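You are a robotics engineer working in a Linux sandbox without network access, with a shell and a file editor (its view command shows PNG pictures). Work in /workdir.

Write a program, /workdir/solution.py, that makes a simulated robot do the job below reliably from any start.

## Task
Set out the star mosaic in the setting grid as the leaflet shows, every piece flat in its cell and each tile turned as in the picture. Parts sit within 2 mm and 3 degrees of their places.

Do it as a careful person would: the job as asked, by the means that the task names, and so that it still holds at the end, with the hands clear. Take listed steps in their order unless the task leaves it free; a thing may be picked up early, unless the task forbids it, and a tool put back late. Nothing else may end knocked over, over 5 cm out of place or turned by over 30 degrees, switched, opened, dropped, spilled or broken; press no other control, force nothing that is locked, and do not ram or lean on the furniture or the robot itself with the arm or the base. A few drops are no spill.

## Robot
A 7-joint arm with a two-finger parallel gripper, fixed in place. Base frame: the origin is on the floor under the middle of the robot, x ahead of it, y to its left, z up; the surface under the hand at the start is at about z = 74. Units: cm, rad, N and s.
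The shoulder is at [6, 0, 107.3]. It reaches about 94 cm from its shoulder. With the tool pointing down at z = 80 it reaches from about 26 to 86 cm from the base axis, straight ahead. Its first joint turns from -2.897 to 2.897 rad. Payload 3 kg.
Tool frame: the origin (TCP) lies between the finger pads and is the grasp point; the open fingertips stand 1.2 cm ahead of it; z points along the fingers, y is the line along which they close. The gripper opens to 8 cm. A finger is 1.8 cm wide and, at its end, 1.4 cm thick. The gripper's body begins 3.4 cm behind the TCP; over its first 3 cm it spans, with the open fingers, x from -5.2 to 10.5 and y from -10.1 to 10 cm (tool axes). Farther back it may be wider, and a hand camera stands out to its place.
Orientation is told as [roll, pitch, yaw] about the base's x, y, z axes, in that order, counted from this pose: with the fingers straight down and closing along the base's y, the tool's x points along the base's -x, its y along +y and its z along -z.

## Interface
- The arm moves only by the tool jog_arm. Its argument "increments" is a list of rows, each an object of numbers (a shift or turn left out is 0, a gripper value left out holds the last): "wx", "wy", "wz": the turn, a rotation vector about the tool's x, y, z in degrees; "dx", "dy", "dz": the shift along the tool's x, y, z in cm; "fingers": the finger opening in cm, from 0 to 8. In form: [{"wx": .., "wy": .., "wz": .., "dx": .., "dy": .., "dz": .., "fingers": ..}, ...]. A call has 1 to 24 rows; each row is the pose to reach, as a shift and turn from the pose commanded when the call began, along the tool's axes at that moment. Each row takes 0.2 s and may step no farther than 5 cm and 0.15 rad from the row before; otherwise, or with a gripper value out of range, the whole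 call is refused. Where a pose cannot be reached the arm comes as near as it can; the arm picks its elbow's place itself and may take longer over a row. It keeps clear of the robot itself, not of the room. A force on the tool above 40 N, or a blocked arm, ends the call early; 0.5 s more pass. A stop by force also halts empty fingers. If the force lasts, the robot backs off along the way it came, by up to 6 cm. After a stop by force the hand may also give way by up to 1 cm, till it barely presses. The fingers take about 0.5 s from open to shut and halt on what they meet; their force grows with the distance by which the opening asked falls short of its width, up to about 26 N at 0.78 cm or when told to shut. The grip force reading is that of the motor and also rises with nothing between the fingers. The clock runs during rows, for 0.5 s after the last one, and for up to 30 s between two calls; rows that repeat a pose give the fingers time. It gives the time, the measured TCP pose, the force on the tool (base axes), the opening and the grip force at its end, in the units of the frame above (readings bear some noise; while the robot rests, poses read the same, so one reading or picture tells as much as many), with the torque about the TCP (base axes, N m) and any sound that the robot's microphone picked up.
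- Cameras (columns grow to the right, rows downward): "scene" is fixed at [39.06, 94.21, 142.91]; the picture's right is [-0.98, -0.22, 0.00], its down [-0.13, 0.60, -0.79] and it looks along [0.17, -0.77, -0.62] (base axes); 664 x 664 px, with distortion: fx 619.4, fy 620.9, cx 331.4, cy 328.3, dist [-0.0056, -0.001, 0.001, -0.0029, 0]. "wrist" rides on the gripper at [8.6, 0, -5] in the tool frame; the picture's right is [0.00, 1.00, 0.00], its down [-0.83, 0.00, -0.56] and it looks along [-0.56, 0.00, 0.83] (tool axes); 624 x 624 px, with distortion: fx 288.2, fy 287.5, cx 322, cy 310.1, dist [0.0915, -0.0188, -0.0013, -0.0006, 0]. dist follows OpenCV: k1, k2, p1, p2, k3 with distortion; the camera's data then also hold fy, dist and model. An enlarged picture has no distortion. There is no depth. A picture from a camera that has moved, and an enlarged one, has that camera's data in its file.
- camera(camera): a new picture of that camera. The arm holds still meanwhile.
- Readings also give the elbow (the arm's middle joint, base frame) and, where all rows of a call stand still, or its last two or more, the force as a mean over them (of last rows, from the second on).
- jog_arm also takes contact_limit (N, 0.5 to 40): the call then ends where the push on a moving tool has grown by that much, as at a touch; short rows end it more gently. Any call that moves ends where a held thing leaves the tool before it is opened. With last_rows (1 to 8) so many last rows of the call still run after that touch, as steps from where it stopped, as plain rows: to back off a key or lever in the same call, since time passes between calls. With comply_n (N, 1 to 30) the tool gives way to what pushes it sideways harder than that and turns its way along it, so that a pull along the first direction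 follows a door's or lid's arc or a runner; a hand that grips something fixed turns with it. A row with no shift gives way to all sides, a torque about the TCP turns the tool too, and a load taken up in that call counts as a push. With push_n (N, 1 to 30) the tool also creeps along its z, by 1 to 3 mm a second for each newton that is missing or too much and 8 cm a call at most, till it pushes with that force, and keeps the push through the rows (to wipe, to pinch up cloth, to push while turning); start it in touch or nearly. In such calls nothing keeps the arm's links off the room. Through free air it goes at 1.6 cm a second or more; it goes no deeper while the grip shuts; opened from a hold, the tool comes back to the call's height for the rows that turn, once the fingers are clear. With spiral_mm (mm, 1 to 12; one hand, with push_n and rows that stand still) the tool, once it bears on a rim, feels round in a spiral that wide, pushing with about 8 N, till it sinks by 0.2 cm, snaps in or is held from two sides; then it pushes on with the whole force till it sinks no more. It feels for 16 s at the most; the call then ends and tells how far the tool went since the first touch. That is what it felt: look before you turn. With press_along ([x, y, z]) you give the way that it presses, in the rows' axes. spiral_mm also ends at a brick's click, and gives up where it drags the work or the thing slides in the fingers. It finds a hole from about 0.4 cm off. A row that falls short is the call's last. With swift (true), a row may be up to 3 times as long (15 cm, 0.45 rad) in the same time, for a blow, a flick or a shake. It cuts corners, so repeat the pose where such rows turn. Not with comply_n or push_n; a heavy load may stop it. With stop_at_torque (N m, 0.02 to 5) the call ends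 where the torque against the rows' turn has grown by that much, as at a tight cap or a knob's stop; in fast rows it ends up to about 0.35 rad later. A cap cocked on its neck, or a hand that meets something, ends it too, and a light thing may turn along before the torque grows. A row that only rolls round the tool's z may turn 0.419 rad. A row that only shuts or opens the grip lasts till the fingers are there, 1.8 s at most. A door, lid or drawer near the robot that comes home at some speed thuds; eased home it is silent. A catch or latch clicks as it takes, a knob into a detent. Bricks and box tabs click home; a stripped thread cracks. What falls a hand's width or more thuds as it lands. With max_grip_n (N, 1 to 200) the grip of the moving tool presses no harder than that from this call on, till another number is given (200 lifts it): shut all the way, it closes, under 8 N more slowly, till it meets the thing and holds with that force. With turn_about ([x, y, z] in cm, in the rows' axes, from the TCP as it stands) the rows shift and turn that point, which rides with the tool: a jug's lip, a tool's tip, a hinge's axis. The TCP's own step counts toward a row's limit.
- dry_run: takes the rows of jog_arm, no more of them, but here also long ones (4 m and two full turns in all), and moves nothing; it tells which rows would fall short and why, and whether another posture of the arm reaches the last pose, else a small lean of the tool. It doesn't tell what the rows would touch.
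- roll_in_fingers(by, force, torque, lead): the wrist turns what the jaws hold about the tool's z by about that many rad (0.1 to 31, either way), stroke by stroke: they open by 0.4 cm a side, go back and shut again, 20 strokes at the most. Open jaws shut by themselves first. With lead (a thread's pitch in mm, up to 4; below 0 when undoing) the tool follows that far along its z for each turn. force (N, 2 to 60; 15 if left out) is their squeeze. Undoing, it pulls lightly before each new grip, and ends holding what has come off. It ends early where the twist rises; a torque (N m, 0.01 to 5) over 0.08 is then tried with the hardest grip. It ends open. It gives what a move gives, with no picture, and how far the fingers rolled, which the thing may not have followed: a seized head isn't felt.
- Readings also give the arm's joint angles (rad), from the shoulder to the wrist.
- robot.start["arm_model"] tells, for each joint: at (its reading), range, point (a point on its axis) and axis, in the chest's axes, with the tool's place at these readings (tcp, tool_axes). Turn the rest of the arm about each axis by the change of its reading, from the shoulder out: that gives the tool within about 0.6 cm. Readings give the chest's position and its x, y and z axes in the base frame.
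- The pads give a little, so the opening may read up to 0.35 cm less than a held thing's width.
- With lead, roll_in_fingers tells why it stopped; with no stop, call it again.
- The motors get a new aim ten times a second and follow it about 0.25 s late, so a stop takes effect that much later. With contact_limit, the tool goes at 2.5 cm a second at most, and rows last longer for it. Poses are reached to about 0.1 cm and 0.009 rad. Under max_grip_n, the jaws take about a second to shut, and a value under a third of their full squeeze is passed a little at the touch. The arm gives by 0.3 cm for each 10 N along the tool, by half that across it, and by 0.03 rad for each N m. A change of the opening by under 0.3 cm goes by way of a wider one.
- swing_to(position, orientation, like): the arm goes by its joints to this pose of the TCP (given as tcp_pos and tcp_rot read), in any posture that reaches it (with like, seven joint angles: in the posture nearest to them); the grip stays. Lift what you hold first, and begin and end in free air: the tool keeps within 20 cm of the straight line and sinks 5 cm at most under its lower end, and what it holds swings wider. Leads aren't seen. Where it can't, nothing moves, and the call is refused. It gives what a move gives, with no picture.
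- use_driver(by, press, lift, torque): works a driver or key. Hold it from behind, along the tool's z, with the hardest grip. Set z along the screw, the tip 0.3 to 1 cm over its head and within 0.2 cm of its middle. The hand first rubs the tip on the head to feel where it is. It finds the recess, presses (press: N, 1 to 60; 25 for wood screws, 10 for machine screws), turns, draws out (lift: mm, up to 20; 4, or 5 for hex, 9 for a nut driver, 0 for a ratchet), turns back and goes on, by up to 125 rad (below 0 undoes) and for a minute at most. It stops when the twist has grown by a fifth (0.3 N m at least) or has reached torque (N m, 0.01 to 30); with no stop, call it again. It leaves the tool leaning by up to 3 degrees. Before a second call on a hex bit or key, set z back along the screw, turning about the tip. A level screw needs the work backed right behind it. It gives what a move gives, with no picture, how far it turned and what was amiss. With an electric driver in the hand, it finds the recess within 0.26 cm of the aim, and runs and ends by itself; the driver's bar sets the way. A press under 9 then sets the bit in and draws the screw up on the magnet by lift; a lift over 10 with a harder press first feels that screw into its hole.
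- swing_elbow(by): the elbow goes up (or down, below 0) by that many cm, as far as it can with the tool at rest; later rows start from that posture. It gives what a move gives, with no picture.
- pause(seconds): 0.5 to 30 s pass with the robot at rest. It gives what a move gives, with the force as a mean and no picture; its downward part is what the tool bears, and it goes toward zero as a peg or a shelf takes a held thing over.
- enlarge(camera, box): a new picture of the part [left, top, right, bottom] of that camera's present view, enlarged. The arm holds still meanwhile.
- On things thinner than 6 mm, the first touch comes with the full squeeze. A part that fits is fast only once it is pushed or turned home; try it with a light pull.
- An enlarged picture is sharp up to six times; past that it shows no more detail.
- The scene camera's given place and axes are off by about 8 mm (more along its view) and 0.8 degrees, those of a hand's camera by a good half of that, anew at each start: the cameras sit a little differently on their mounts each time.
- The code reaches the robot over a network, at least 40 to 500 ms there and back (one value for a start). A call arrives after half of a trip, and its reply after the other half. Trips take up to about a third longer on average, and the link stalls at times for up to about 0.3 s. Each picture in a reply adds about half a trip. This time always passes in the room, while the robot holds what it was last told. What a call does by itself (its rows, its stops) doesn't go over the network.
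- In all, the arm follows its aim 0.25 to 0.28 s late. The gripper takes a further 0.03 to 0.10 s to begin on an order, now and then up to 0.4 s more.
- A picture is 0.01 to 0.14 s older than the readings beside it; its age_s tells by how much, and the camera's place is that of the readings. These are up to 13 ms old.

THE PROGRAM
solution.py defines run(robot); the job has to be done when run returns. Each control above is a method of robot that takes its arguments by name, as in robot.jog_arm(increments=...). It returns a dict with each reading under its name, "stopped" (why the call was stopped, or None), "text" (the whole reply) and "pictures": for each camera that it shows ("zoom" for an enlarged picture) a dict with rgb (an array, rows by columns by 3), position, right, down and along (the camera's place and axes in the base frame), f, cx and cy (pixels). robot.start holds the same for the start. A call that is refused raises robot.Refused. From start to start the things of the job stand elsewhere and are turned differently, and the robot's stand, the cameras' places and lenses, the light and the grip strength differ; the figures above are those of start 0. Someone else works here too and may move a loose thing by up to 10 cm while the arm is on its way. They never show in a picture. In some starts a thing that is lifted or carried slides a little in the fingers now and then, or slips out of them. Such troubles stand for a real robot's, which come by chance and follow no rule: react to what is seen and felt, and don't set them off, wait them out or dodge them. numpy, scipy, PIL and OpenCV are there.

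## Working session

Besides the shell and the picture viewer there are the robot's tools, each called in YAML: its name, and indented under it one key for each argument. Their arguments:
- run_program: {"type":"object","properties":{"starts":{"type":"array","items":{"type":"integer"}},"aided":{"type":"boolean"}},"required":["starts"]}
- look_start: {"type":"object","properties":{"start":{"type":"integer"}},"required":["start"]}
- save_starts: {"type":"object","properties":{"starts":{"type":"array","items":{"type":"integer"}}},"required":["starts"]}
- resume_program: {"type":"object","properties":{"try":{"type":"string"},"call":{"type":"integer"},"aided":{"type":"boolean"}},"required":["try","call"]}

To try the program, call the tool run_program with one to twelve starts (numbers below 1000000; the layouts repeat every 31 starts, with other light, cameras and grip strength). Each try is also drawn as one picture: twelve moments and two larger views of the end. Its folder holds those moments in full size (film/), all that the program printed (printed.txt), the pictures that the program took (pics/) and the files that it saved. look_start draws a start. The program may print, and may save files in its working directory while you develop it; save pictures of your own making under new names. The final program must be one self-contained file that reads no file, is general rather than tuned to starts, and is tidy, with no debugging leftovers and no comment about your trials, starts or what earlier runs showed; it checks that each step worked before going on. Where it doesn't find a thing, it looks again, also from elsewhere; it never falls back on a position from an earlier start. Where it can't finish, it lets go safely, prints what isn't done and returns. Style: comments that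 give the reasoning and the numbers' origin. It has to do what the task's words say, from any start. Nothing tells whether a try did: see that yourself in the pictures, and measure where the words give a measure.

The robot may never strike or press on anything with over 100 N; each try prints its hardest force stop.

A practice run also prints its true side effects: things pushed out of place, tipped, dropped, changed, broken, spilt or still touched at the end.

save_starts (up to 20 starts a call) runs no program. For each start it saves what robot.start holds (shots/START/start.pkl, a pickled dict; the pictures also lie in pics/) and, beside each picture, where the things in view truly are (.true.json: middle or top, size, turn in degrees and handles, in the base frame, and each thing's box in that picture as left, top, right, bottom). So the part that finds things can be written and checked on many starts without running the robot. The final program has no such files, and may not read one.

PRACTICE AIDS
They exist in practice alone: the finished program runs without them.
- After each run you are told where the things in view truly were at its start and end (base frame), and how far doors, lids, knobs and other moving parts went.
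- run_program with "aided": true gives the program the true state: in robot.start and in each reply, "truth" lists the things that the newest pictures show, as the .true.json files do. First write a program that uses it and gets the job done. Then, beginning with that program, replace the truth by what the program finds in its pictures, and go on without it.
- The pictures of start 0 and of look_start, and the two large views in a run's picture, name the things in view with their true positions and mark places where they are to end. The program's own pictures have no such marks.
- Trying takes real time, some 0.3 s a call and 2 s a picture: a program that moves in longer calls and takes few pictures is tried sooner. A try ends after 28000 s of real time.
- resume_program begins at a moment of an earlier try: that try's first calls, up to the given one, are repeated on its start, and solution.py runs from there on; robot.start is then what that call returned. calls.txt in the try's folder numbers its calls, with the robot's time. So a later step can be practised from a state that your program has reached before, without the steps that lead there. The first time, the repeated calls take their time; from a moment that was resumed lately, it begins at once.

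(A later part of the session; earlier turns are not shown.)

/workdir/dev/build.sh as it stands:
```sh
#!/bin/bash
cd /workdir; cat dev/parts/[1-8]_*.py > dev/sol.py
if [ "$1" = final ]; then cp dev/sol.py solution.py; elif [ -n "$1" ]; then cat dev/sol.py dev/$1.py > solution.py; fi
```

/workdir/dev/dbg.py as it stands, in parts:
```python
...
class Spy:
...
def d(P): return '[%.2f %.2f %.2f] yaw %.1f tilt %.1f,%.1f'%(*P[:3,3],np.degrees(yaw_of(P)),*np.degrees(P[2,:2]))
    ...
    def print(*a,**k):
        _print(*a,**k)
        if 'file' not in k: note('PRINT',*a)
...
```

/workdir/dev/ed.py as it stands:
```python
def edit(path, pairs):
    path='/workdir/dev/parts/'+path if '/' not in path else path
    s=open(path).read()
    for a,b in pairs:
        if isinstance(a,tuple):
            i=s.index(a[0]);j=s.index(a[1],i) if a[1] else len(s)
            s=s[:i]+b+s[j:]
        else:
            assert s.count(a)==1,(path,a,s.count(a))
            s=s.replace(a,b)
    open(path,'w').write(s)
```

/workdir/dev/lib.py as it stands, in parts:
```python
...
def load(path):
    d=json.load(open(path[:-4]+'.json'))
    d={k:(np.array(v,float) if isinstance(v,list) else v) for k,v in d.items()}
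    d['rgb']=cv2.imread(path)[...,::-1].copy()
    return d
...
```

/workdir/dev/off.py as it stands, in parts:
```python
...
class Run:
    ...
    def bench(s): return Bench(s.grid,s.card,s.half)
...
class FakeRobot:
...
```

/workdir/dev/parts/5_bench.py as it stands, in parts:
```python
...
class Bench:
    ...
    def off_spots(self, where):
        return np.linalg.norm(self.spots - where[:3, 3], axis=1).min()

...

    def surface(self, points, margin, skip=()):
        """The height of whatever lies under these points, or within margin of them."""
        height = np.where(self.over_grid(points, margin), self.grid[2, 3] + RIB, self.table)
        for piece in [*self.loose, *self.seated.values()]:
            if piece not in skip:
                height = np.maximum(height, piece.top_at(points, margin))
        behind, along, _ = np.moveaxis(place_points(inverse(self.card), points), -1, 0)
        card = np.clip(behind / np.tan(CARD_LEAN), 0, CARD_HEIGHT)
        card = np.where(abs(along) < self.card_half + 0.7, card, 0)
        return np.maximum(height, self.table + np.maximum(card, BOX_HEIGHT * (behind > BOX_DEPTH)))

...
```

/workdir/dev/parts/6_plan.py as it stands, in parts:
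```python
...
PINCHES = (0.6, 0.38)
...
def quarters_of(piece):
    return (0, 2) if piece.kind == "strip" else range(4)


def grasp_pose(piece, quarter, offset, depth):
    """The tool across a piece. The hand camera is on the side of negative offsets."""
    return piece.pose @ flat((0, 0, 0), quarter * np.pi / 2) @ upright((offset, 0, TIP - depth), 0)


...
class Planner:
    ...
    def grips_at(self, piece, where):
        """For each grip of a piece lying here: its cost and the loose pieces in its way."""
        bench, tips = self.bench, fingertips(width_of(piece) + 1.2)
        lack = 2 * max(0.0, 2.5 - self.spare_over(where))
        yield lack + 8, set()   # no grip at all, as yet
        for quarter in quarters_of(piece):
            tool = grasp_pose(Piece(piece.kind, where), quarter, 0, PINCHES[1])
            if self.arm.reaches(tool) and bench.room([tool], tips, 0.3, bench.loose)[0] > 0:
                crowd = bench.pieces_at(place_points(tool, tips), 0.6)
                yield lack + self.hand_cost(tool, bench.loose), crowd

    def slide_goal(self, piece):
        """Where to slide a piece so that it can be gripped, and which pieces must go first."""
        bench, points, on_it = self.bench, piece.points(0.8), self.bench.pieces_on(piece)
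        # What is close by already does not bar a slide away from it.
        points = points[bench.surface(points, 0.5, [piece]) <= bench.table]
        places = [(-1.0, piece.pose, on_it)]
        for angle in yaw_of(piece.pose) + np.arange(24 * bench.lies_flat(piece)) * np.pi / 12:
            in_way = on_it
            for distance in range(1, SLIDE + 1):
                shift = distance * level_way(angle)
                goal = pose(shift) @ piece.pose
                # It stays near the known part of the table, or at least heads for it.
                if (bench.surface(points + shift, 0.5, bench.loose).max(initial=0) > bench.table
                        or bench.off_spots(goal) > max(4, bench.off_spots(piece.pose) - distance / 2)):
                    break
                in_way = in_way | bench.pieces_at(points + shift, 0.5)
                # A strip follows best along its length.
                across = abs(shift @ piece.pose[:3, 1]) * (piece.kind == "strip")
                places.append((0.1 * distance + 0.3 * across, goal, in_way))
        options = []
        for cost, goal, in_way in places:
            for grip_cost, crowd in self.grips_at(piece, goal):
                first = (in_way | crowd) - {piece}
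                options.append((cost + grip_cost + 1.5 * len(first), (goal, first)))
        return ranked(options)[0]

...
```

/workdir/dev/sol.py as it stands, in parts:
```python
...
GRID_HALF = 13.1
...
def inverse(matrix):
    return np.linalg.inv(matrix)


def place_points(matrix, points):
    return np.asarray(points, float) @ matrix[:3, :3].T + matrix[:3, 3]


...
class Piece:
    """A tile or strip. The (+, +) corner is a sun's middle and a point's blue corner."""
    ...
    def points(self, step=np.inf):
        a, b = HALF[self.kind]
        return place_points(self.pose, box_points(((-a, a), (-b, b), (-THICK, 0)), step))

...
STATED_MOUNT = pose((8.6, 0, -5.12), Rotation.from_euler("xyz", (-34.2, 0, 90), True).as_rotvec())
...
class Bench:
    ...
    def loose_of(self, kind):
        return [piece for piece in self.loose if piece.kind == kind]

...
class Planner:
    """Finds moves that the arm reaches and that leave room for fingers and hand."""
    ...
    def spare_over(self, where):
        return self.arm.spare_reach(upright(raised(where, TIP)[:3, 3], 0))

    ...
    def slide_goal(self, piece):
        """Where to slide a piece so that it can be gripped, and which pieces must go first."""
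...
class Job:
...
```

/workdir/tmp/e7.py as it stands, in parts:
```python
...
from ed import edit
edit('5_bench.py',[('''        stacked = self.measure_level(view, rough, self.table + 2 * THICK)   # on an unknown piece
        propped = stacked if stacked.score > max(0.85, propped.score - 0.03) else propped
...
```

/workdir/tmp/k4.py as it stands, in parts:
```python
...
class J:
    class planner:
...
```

```bash
cd /workdir && cat > tmp/c1.py <<'E'
import sys;sys.path.insert(0,'/workdir/tmp')
from mc import *
ims=[]
for seed in (1091,1092,1124,2009,2026,2029,2086):
    b,aim,s=pickle.load(open('tmp/mc_%d.pkl'%seed,'rb'))
    j=Job(FakeRobot());j.bench=b;j.arm.aim=aim;j.planner=Planner(j.arm,b,STATED_MOUNT)
    print(seed,'grid',d(b.grid),'card',d(b.card),b.card_half)
    for p in b.loose_of(s.kind):
        g,first=j.planner.slide_goal(p)
        print('   ',p.kind,d(p.pose),'local',np.round((inverse(b.grid)@p.pose)[:2,3],1),'spare',round(j.planner.spare_over(p.pose),1),'->',d(g),len(first))
import cv2
ims=[cv2.imread('tmp/mc_%d.png'%s) for s in (1091,1092,1124,2009,2026,2029)]
print(ims[0].shape)
h,w=ims[0].shape[:2]
im=np.vstack([np.hstack(ims[:3]),np.hstack(ims[3:])])
cv2.imwrite('tmp/a.png',cv2.resize(im,None,fx=1600/im.shape[1],fy=1600/im.shape[1],interpolation=cv2.INTER_AREA))
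E
python tmp/c1.py
```

```text
1091 grid [68.19 9.95 74.83] yaw -0.0 tilt 0.0,0.0 card [90.30 10.95 74.03] yaw 3.8 tilt 0.0,0.0 21.379585922571287
    sun [83.87 24.85 75.03] yaw -72.8 tilt 0.0,0.0 local [15.7 14.9] spare -2.3 -> [83.87 24.85 75.03] yaw -72.8 tilt 0.0,0.0 0
1092 grid [68.16 10.08 74.84] yaw -0.0 tilt 0.0,0.0 card [87.17 12.82 74.04] yaw 1.3 tilt 0.0,0.0 21.42234873234131
    sun [83.28 25.19 75.04] yaw -49.9 tilt 0.0,0.0 local [15.1 15.1] spare -1.8 -> [83.28 25.19 75.04] yaw -49.9 tilt 0.0,0.0 0
1124 grid [68.19 10.11 74.84] yaw 0.0 tilt 0.0,0.0 card [90.46 8.96 74.04] yaw 0.0 tilt 0.0,0.0 21.5
    sun [84.56 21.88 75.04] yaw -78.6 tilt 0.0,0.0 local [16.4 11.8] spare -2.1 -> [84.56 21.88 75.04] yaw -78.6 tilt 0.0,0.0 0
2009 grid [68.29 10.04 74.84] yaw 0.0 tilt 0.0,0.0 card [87.42 10.54 74.04] yaw -0.9 tilt 0.0,0.0 21.33625986835988
    sun [84.78 21.91 75.04] yaw -86.8 tilt 0.0,0.0 local [16.5 11.9] spare -2.3 -> [84.78 21.91 75.04] yaw -86.8 tilt 0.0,0.0 0
2026 grid [68.19 10.11 74.84] yaw 0.0 tilt 0.0,0.0 card [90.46 8.96 74.04] yaw 0.0 tilt 0.0,0.0 21.5
    sun [83.96 23.16 75.04] yaw -91.8 tilt 0.0,0.0 local [15.8 13. ] spare -1.9 -> [83.96 23.16 75.04] yaw -91.8 tilt 0.0,0.0 0
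2029 grid [68.21 9.92 74.85] yaw 0.0 tilt 0.0,0.0 card [88.45 13.84 74.05] yaw -3.3 tilt 0.0,0.0 21.45185294086316
    diamond [83.00 25.91 75.05] yaw 26.4 tilt 0.0,0.0 local [14.8 16. ] spare -1.8 -> [83.00 25.91 75.05] yaw 26.4 tilt 0.0,0.0 0
2086 grid [68.12 10.02 74.85] yaw -0.0 tilt 0.0,0.0 card [90.32 10.84 74.05] yaw 3.0 tilt 0.0,0.0 21.363671980344694
    sun [84.56 22.59 75.05] yaw -70.9 tilt 0.0,0.0 local [16.4 12.6] spare -2.3 -> [84.56 22.59 75.05] yaw -70.9 tilt 0.0,0.0 0
(450, 660, 3)
```

View /workdir/tmp/a.png

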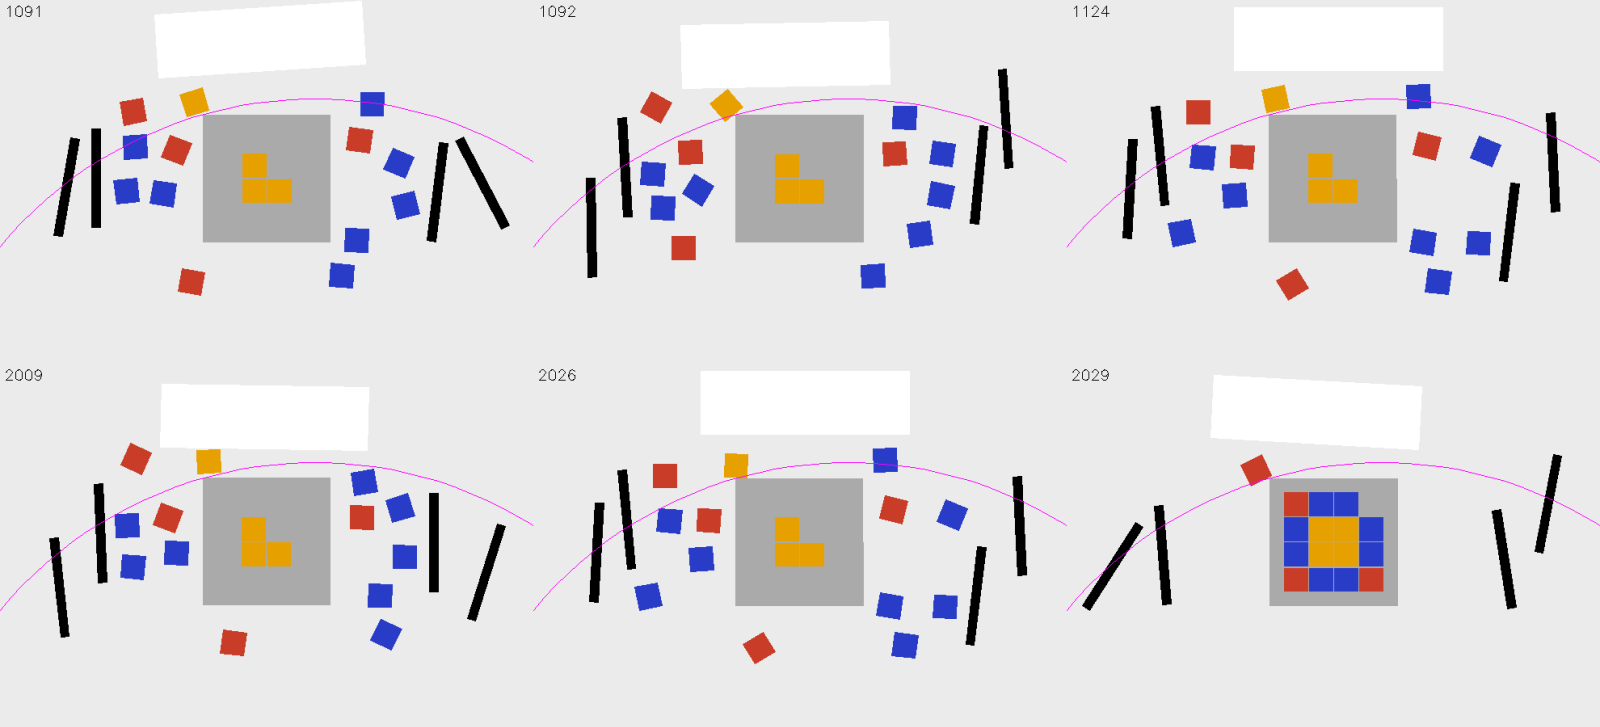

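```bash
cd /workdir && python - <<'E'
import sys;sys.path.insert(0,'/workdir/dev')
from ed import edit
edit('5_bench.py',[('''    def surface(self, points, margin, skip=()):''','''    def way_past_grid(self, points):
        """How far points beyond the grid have to go sideways to get past it, with 1.5 to spare."""
        ahead, aside, _ = place_points(inverse(self.grid), points).T
        way = GRID_HALF + 1.5 - max(aside.min(), -aside.max())
        return max(0.0, way) * (ahead.max() > GRID_HALF)

    def surface(self, points, margin, skip=()):''')])
edit('6_plan.py',[('''        lack = 2 * max(0.0, 2.5 - self.spare_over(where))
        yield lack + 8, set()   # no grip at all, as yet
        for quarter in quarters_of(piece):
            tool = grasp_pose(Piece(piece.kind, where), quarter, 0, PINCHES[1])
''','''        there, lack = Piece(piece.kind, where), 2 * max(0.0, 2.5 - self.spare_over(where))
        # With no grip at all as yet, the next slide should at least have a free way.
        yield lack + 8 + 1.5 * bench.way_past_grid(there.points()), set()
        for quarter in quarters_of(piece):
            tool = grasp_pose(there, quarter, 0, PINCHES[1])
'''),
('''                if (bench.surface(points + shift, 0.5, bench.loose).max(initial=0) > bench.table
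                        or bench.off_spots(goal) > max(4, bench.off_spots(piece.pose) - distance / 2)):
                    break
''','''                strays = bench.off_spots(goal) > max(4, bench.off_spots(piece.pose) - distance / 2)
                if strays or np.any(bench.surface(points + shift, 0.5, bench.loose) > bench.table):
                    break
''')])
E
dev/build.sh; python tmp/mc2.py - 1091 1092 1124 2009 2026 2029 2086
```

```text
7 sims; steps [0 0 3 4]
```

```bash
cd /workdir && (python tmp/mc2.py 3000 3200 > tmp/o1.txt 2>&1 & python tmp/mc2.py 4000 4200 > tmp/o2.txt 2>&1; wait); cat tmp/o1.txt tmp/o2.txt
```

```text
3015
   023_start106
   FAIL
   sun from [85.26 -20.13 75.03] yaw -82.7 tilt -0.0,0.0 to [93.42 -16.56 75.03] yaw -77.9 tilt 0.0,0.0
   sun: carry point (80,-12)->(64,-9)
122 sims; steps [28 65 22  5  0  0  1  0  0  0  0  0  0  0  0  0  1]
126 sims; steps [27 71 25  3]
```

View /workdir/tmp/mc_3015.png

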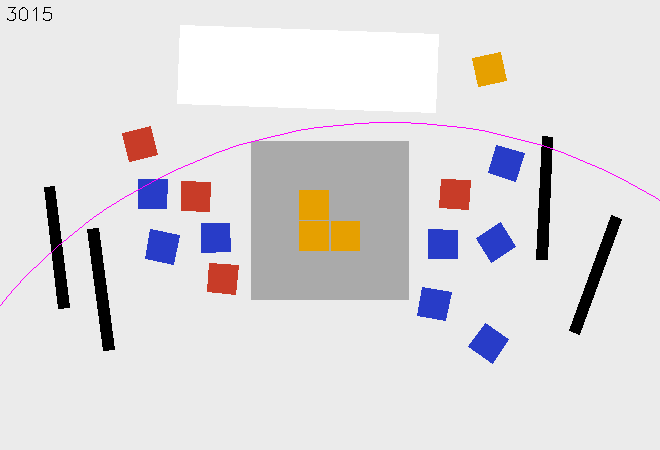

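```bash
cd /workdir && dev/build.sh dbg && awk 'length>100{print FILENAME": "FNR": "length}' dev/sol.py; cat dev/dbg.py | head -80
```

```text
# ---- debug wrapper
import pickle, time, traceback
LOG=[];CAP=2200
class Spy:
    def __init__(s,r): s.r=r; s.start=r.start; s.Refused=r.Refused; s.t=0; s.truth=[]; s.n=0
    def __getattr__(s,name):
        f=getattr(s.r,name)
        def call(**k):
            if s.t>CAP: raise RuntimeError('time cap')
            r=f(**k); s.t=r.get('time',s.t)
            if r.get('truth') is not None and name=='camera': s.truth=r['truth']
            if name=='camera': s.n+=1
            LOG.append(('call',name,k,{a:b for a,b in r.items() if a!='pictures'}))
            return r
        return call
OUT=open('trace.txt','w')
def note(*a): print('%6.1f p%03d'%(SPY.t,SPY.n),*a,file=OUT,flush=True)
def d(P): return '[%.2f %.2f %.2f] yaw %.1f tilt %.1f,%.1f'%(*P[:3,3],np.degrees(yaw_of(P)),*np.degrees(P[2,:2]))
def wrapm(cls,name,before=None,after=None):
    f=getattr(cls,name)
    def g(self,*a,**k):
        if before: before(self,*a,**k)
        r=f(self,*a,**k)
        if after: after(self,r,*a,**k)
        return r
    setattr(cls,name,g)
wrapm(Job,'set_up',after=lambda j,r:(note('mount',j.mount[:3,3].round(3),turn_of(j.mount).round(4),'grid',d(j.bench.grid),'card',d(j.bench.card),round(j.bench.card_half,1),'loose',len(j.bench.loose)),LOG.append(('setup',j.mount,j.balance,j.bench.grid,j.bench.card,j.bench.card_half)),[note('   ',p.kind,'%.2f'%p.score,d(p.pose)) for p in j.bench.loose]))
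wrapm(Job,'fill',before=lambda j,s:note('=====',s.name))
wrapm(Job,'approach',after=lambda j,r,s:note('plan',r.deed,r.piece.kind,'%.2f'%r.piece.score,d(r.piece.pose),'| grasp',d(r.tool@DOWN),'gap %.1f'%r.gap,'' if r.deed=='set' else '| goal '+d(r.goal)))
wrapm(Job,'pick',after=lambda j,r,p:(note('picked gap',j.arm.gap,'held',d(DOWN@j.held)),LOG.append(('pick',SPY.n,p.piece.kind,p.piece.pose,j.held))))
wrapm(Job,'check_grip',before=lambda j:LOG.append(('grip',SPY.n+1,j.carried.kind,j.held)),after=lambda j,r:note('held',d(DOWN@j.held),'fits',*['%.2f'%f.score for f in FITS[-19:] if f.n==SPY.n][:1],'%.2f'%max(f.score for f in FITS[-19:] if f.n==SPY.n),len([f for f in FITS[-19:] if f.n==SPY.n])))
FITS=[]
_fit=fit_piece
def fit_piece(*a,**k):
    f=_fit(*a,**k);f.n=SPY.n;FITS.append(f);return f
_cal=calibrate
def calibrate(*a,**k):
    r=_cal(*a,**k);note('cal',r[0][:3,3].round(3),turn_of(r[0]).round(4),d(r[1]),np.sort(r[2])[::-1].round(1)[:8],len(r[2]));return r
GOAL=[None]
wrapm(Job,'lower_into',before=lambda j,g:GOAL.__setitem__(0,(j,g)))
wrapm(Job,'let_go',before=lambda j,g:GOAL.__setitem__(0,None))
def felt(a,r,*x,**k):
    if GOAL[0] and GOAL[0][0].carried:
        j,g=GOAL[0];o=inverse(g)@a.tool@j.held
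        note('  down',r,d(o),'lag',(a.tool-a.aim)[:3,3].round(2));LOG.append(('down',r,j.carried.kind,o,(a.tool-a.aim)[:3,3]))
wrapm(Arm,'feel',after=felt)
wrapm(Arm,'unwind',before=lambda a,t:note('UNWIND',a.joints),after=lambda a,r,t:note('unwound',a.joints))
wrapm(Job,'survey',before=lambda j,k:k() or note('SURVEY'))
wrapm(Arm,'can_pass',after=lambda a,r,s:r or note('cannot pass',*[d(p@DOWN) for p in s[1::2]]))
wrapm(Job,'recover',before=lambda j:note('RECOVER'))
wrapm(Job,'doubtful_slots',after=lambda j,r:note('doubtful',[s.name for s in r]))
wrapm(Bench,'scan',after=lambda b,r,*a,**k:(note('scan',len(b.loose),' '.join('%s%.2f@%.0f,%.0f,%.1f'%(p.kind[:2],p.score,*p.pose[:3,3]) for p in r)),LOG.append(('scan',SPY.n,a[1:],[(p.kind,p.pose,p.score) for p in r]))))
wrapm(Job,'look',after=lambda j,r:LOG.append(('look',SPY.n,j.arm.gap)))
_work=Job.work
def work(self):
    try: _work(self)
    except (Setback,Trouble): raise
    except Exception: _print(traceback.format_exc()[-1200:]);raise
Job.work=work
_print=print
_run=run
def run(robot):
    global SPY,print
    SPY=Spy(robot)
    def print(*a,**k):
        _print(*a,**k)
        if 'file' not in k: note('PRINT',*a)
    t=time.process_time()
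    try: _run(SPY)
    except Exception: _print(traceback.format_exc()[-1200:])
    pickle.dump(LOG,open('log.pkl','wb'))
    _print('robot time',SPY.t,'cpu %.0f'%(time.process_time()-t),'pics',SPY.n)
def truly(p):
    th=SPY.truth['things'] if isinstance(SPY.truth,dict) else SPY.truth
    th=[t for t in th or [] if p.kind in t['name']]
    if not th: return ''
    t=min(th,key=lambda t:np.hypot(*(p.pose[:2,3]-t['centre'][:2])))
    return 'TRUE err %s yaw %s tilt %s'%((p.pose[:3,3]-t['centre']-(0,0,.5)).round(2),t['yaw'],t.get('tilt',0))
wrapm(Job,'approach',after=lambda j,r,s:note('      ',truly(r.piece)))
```

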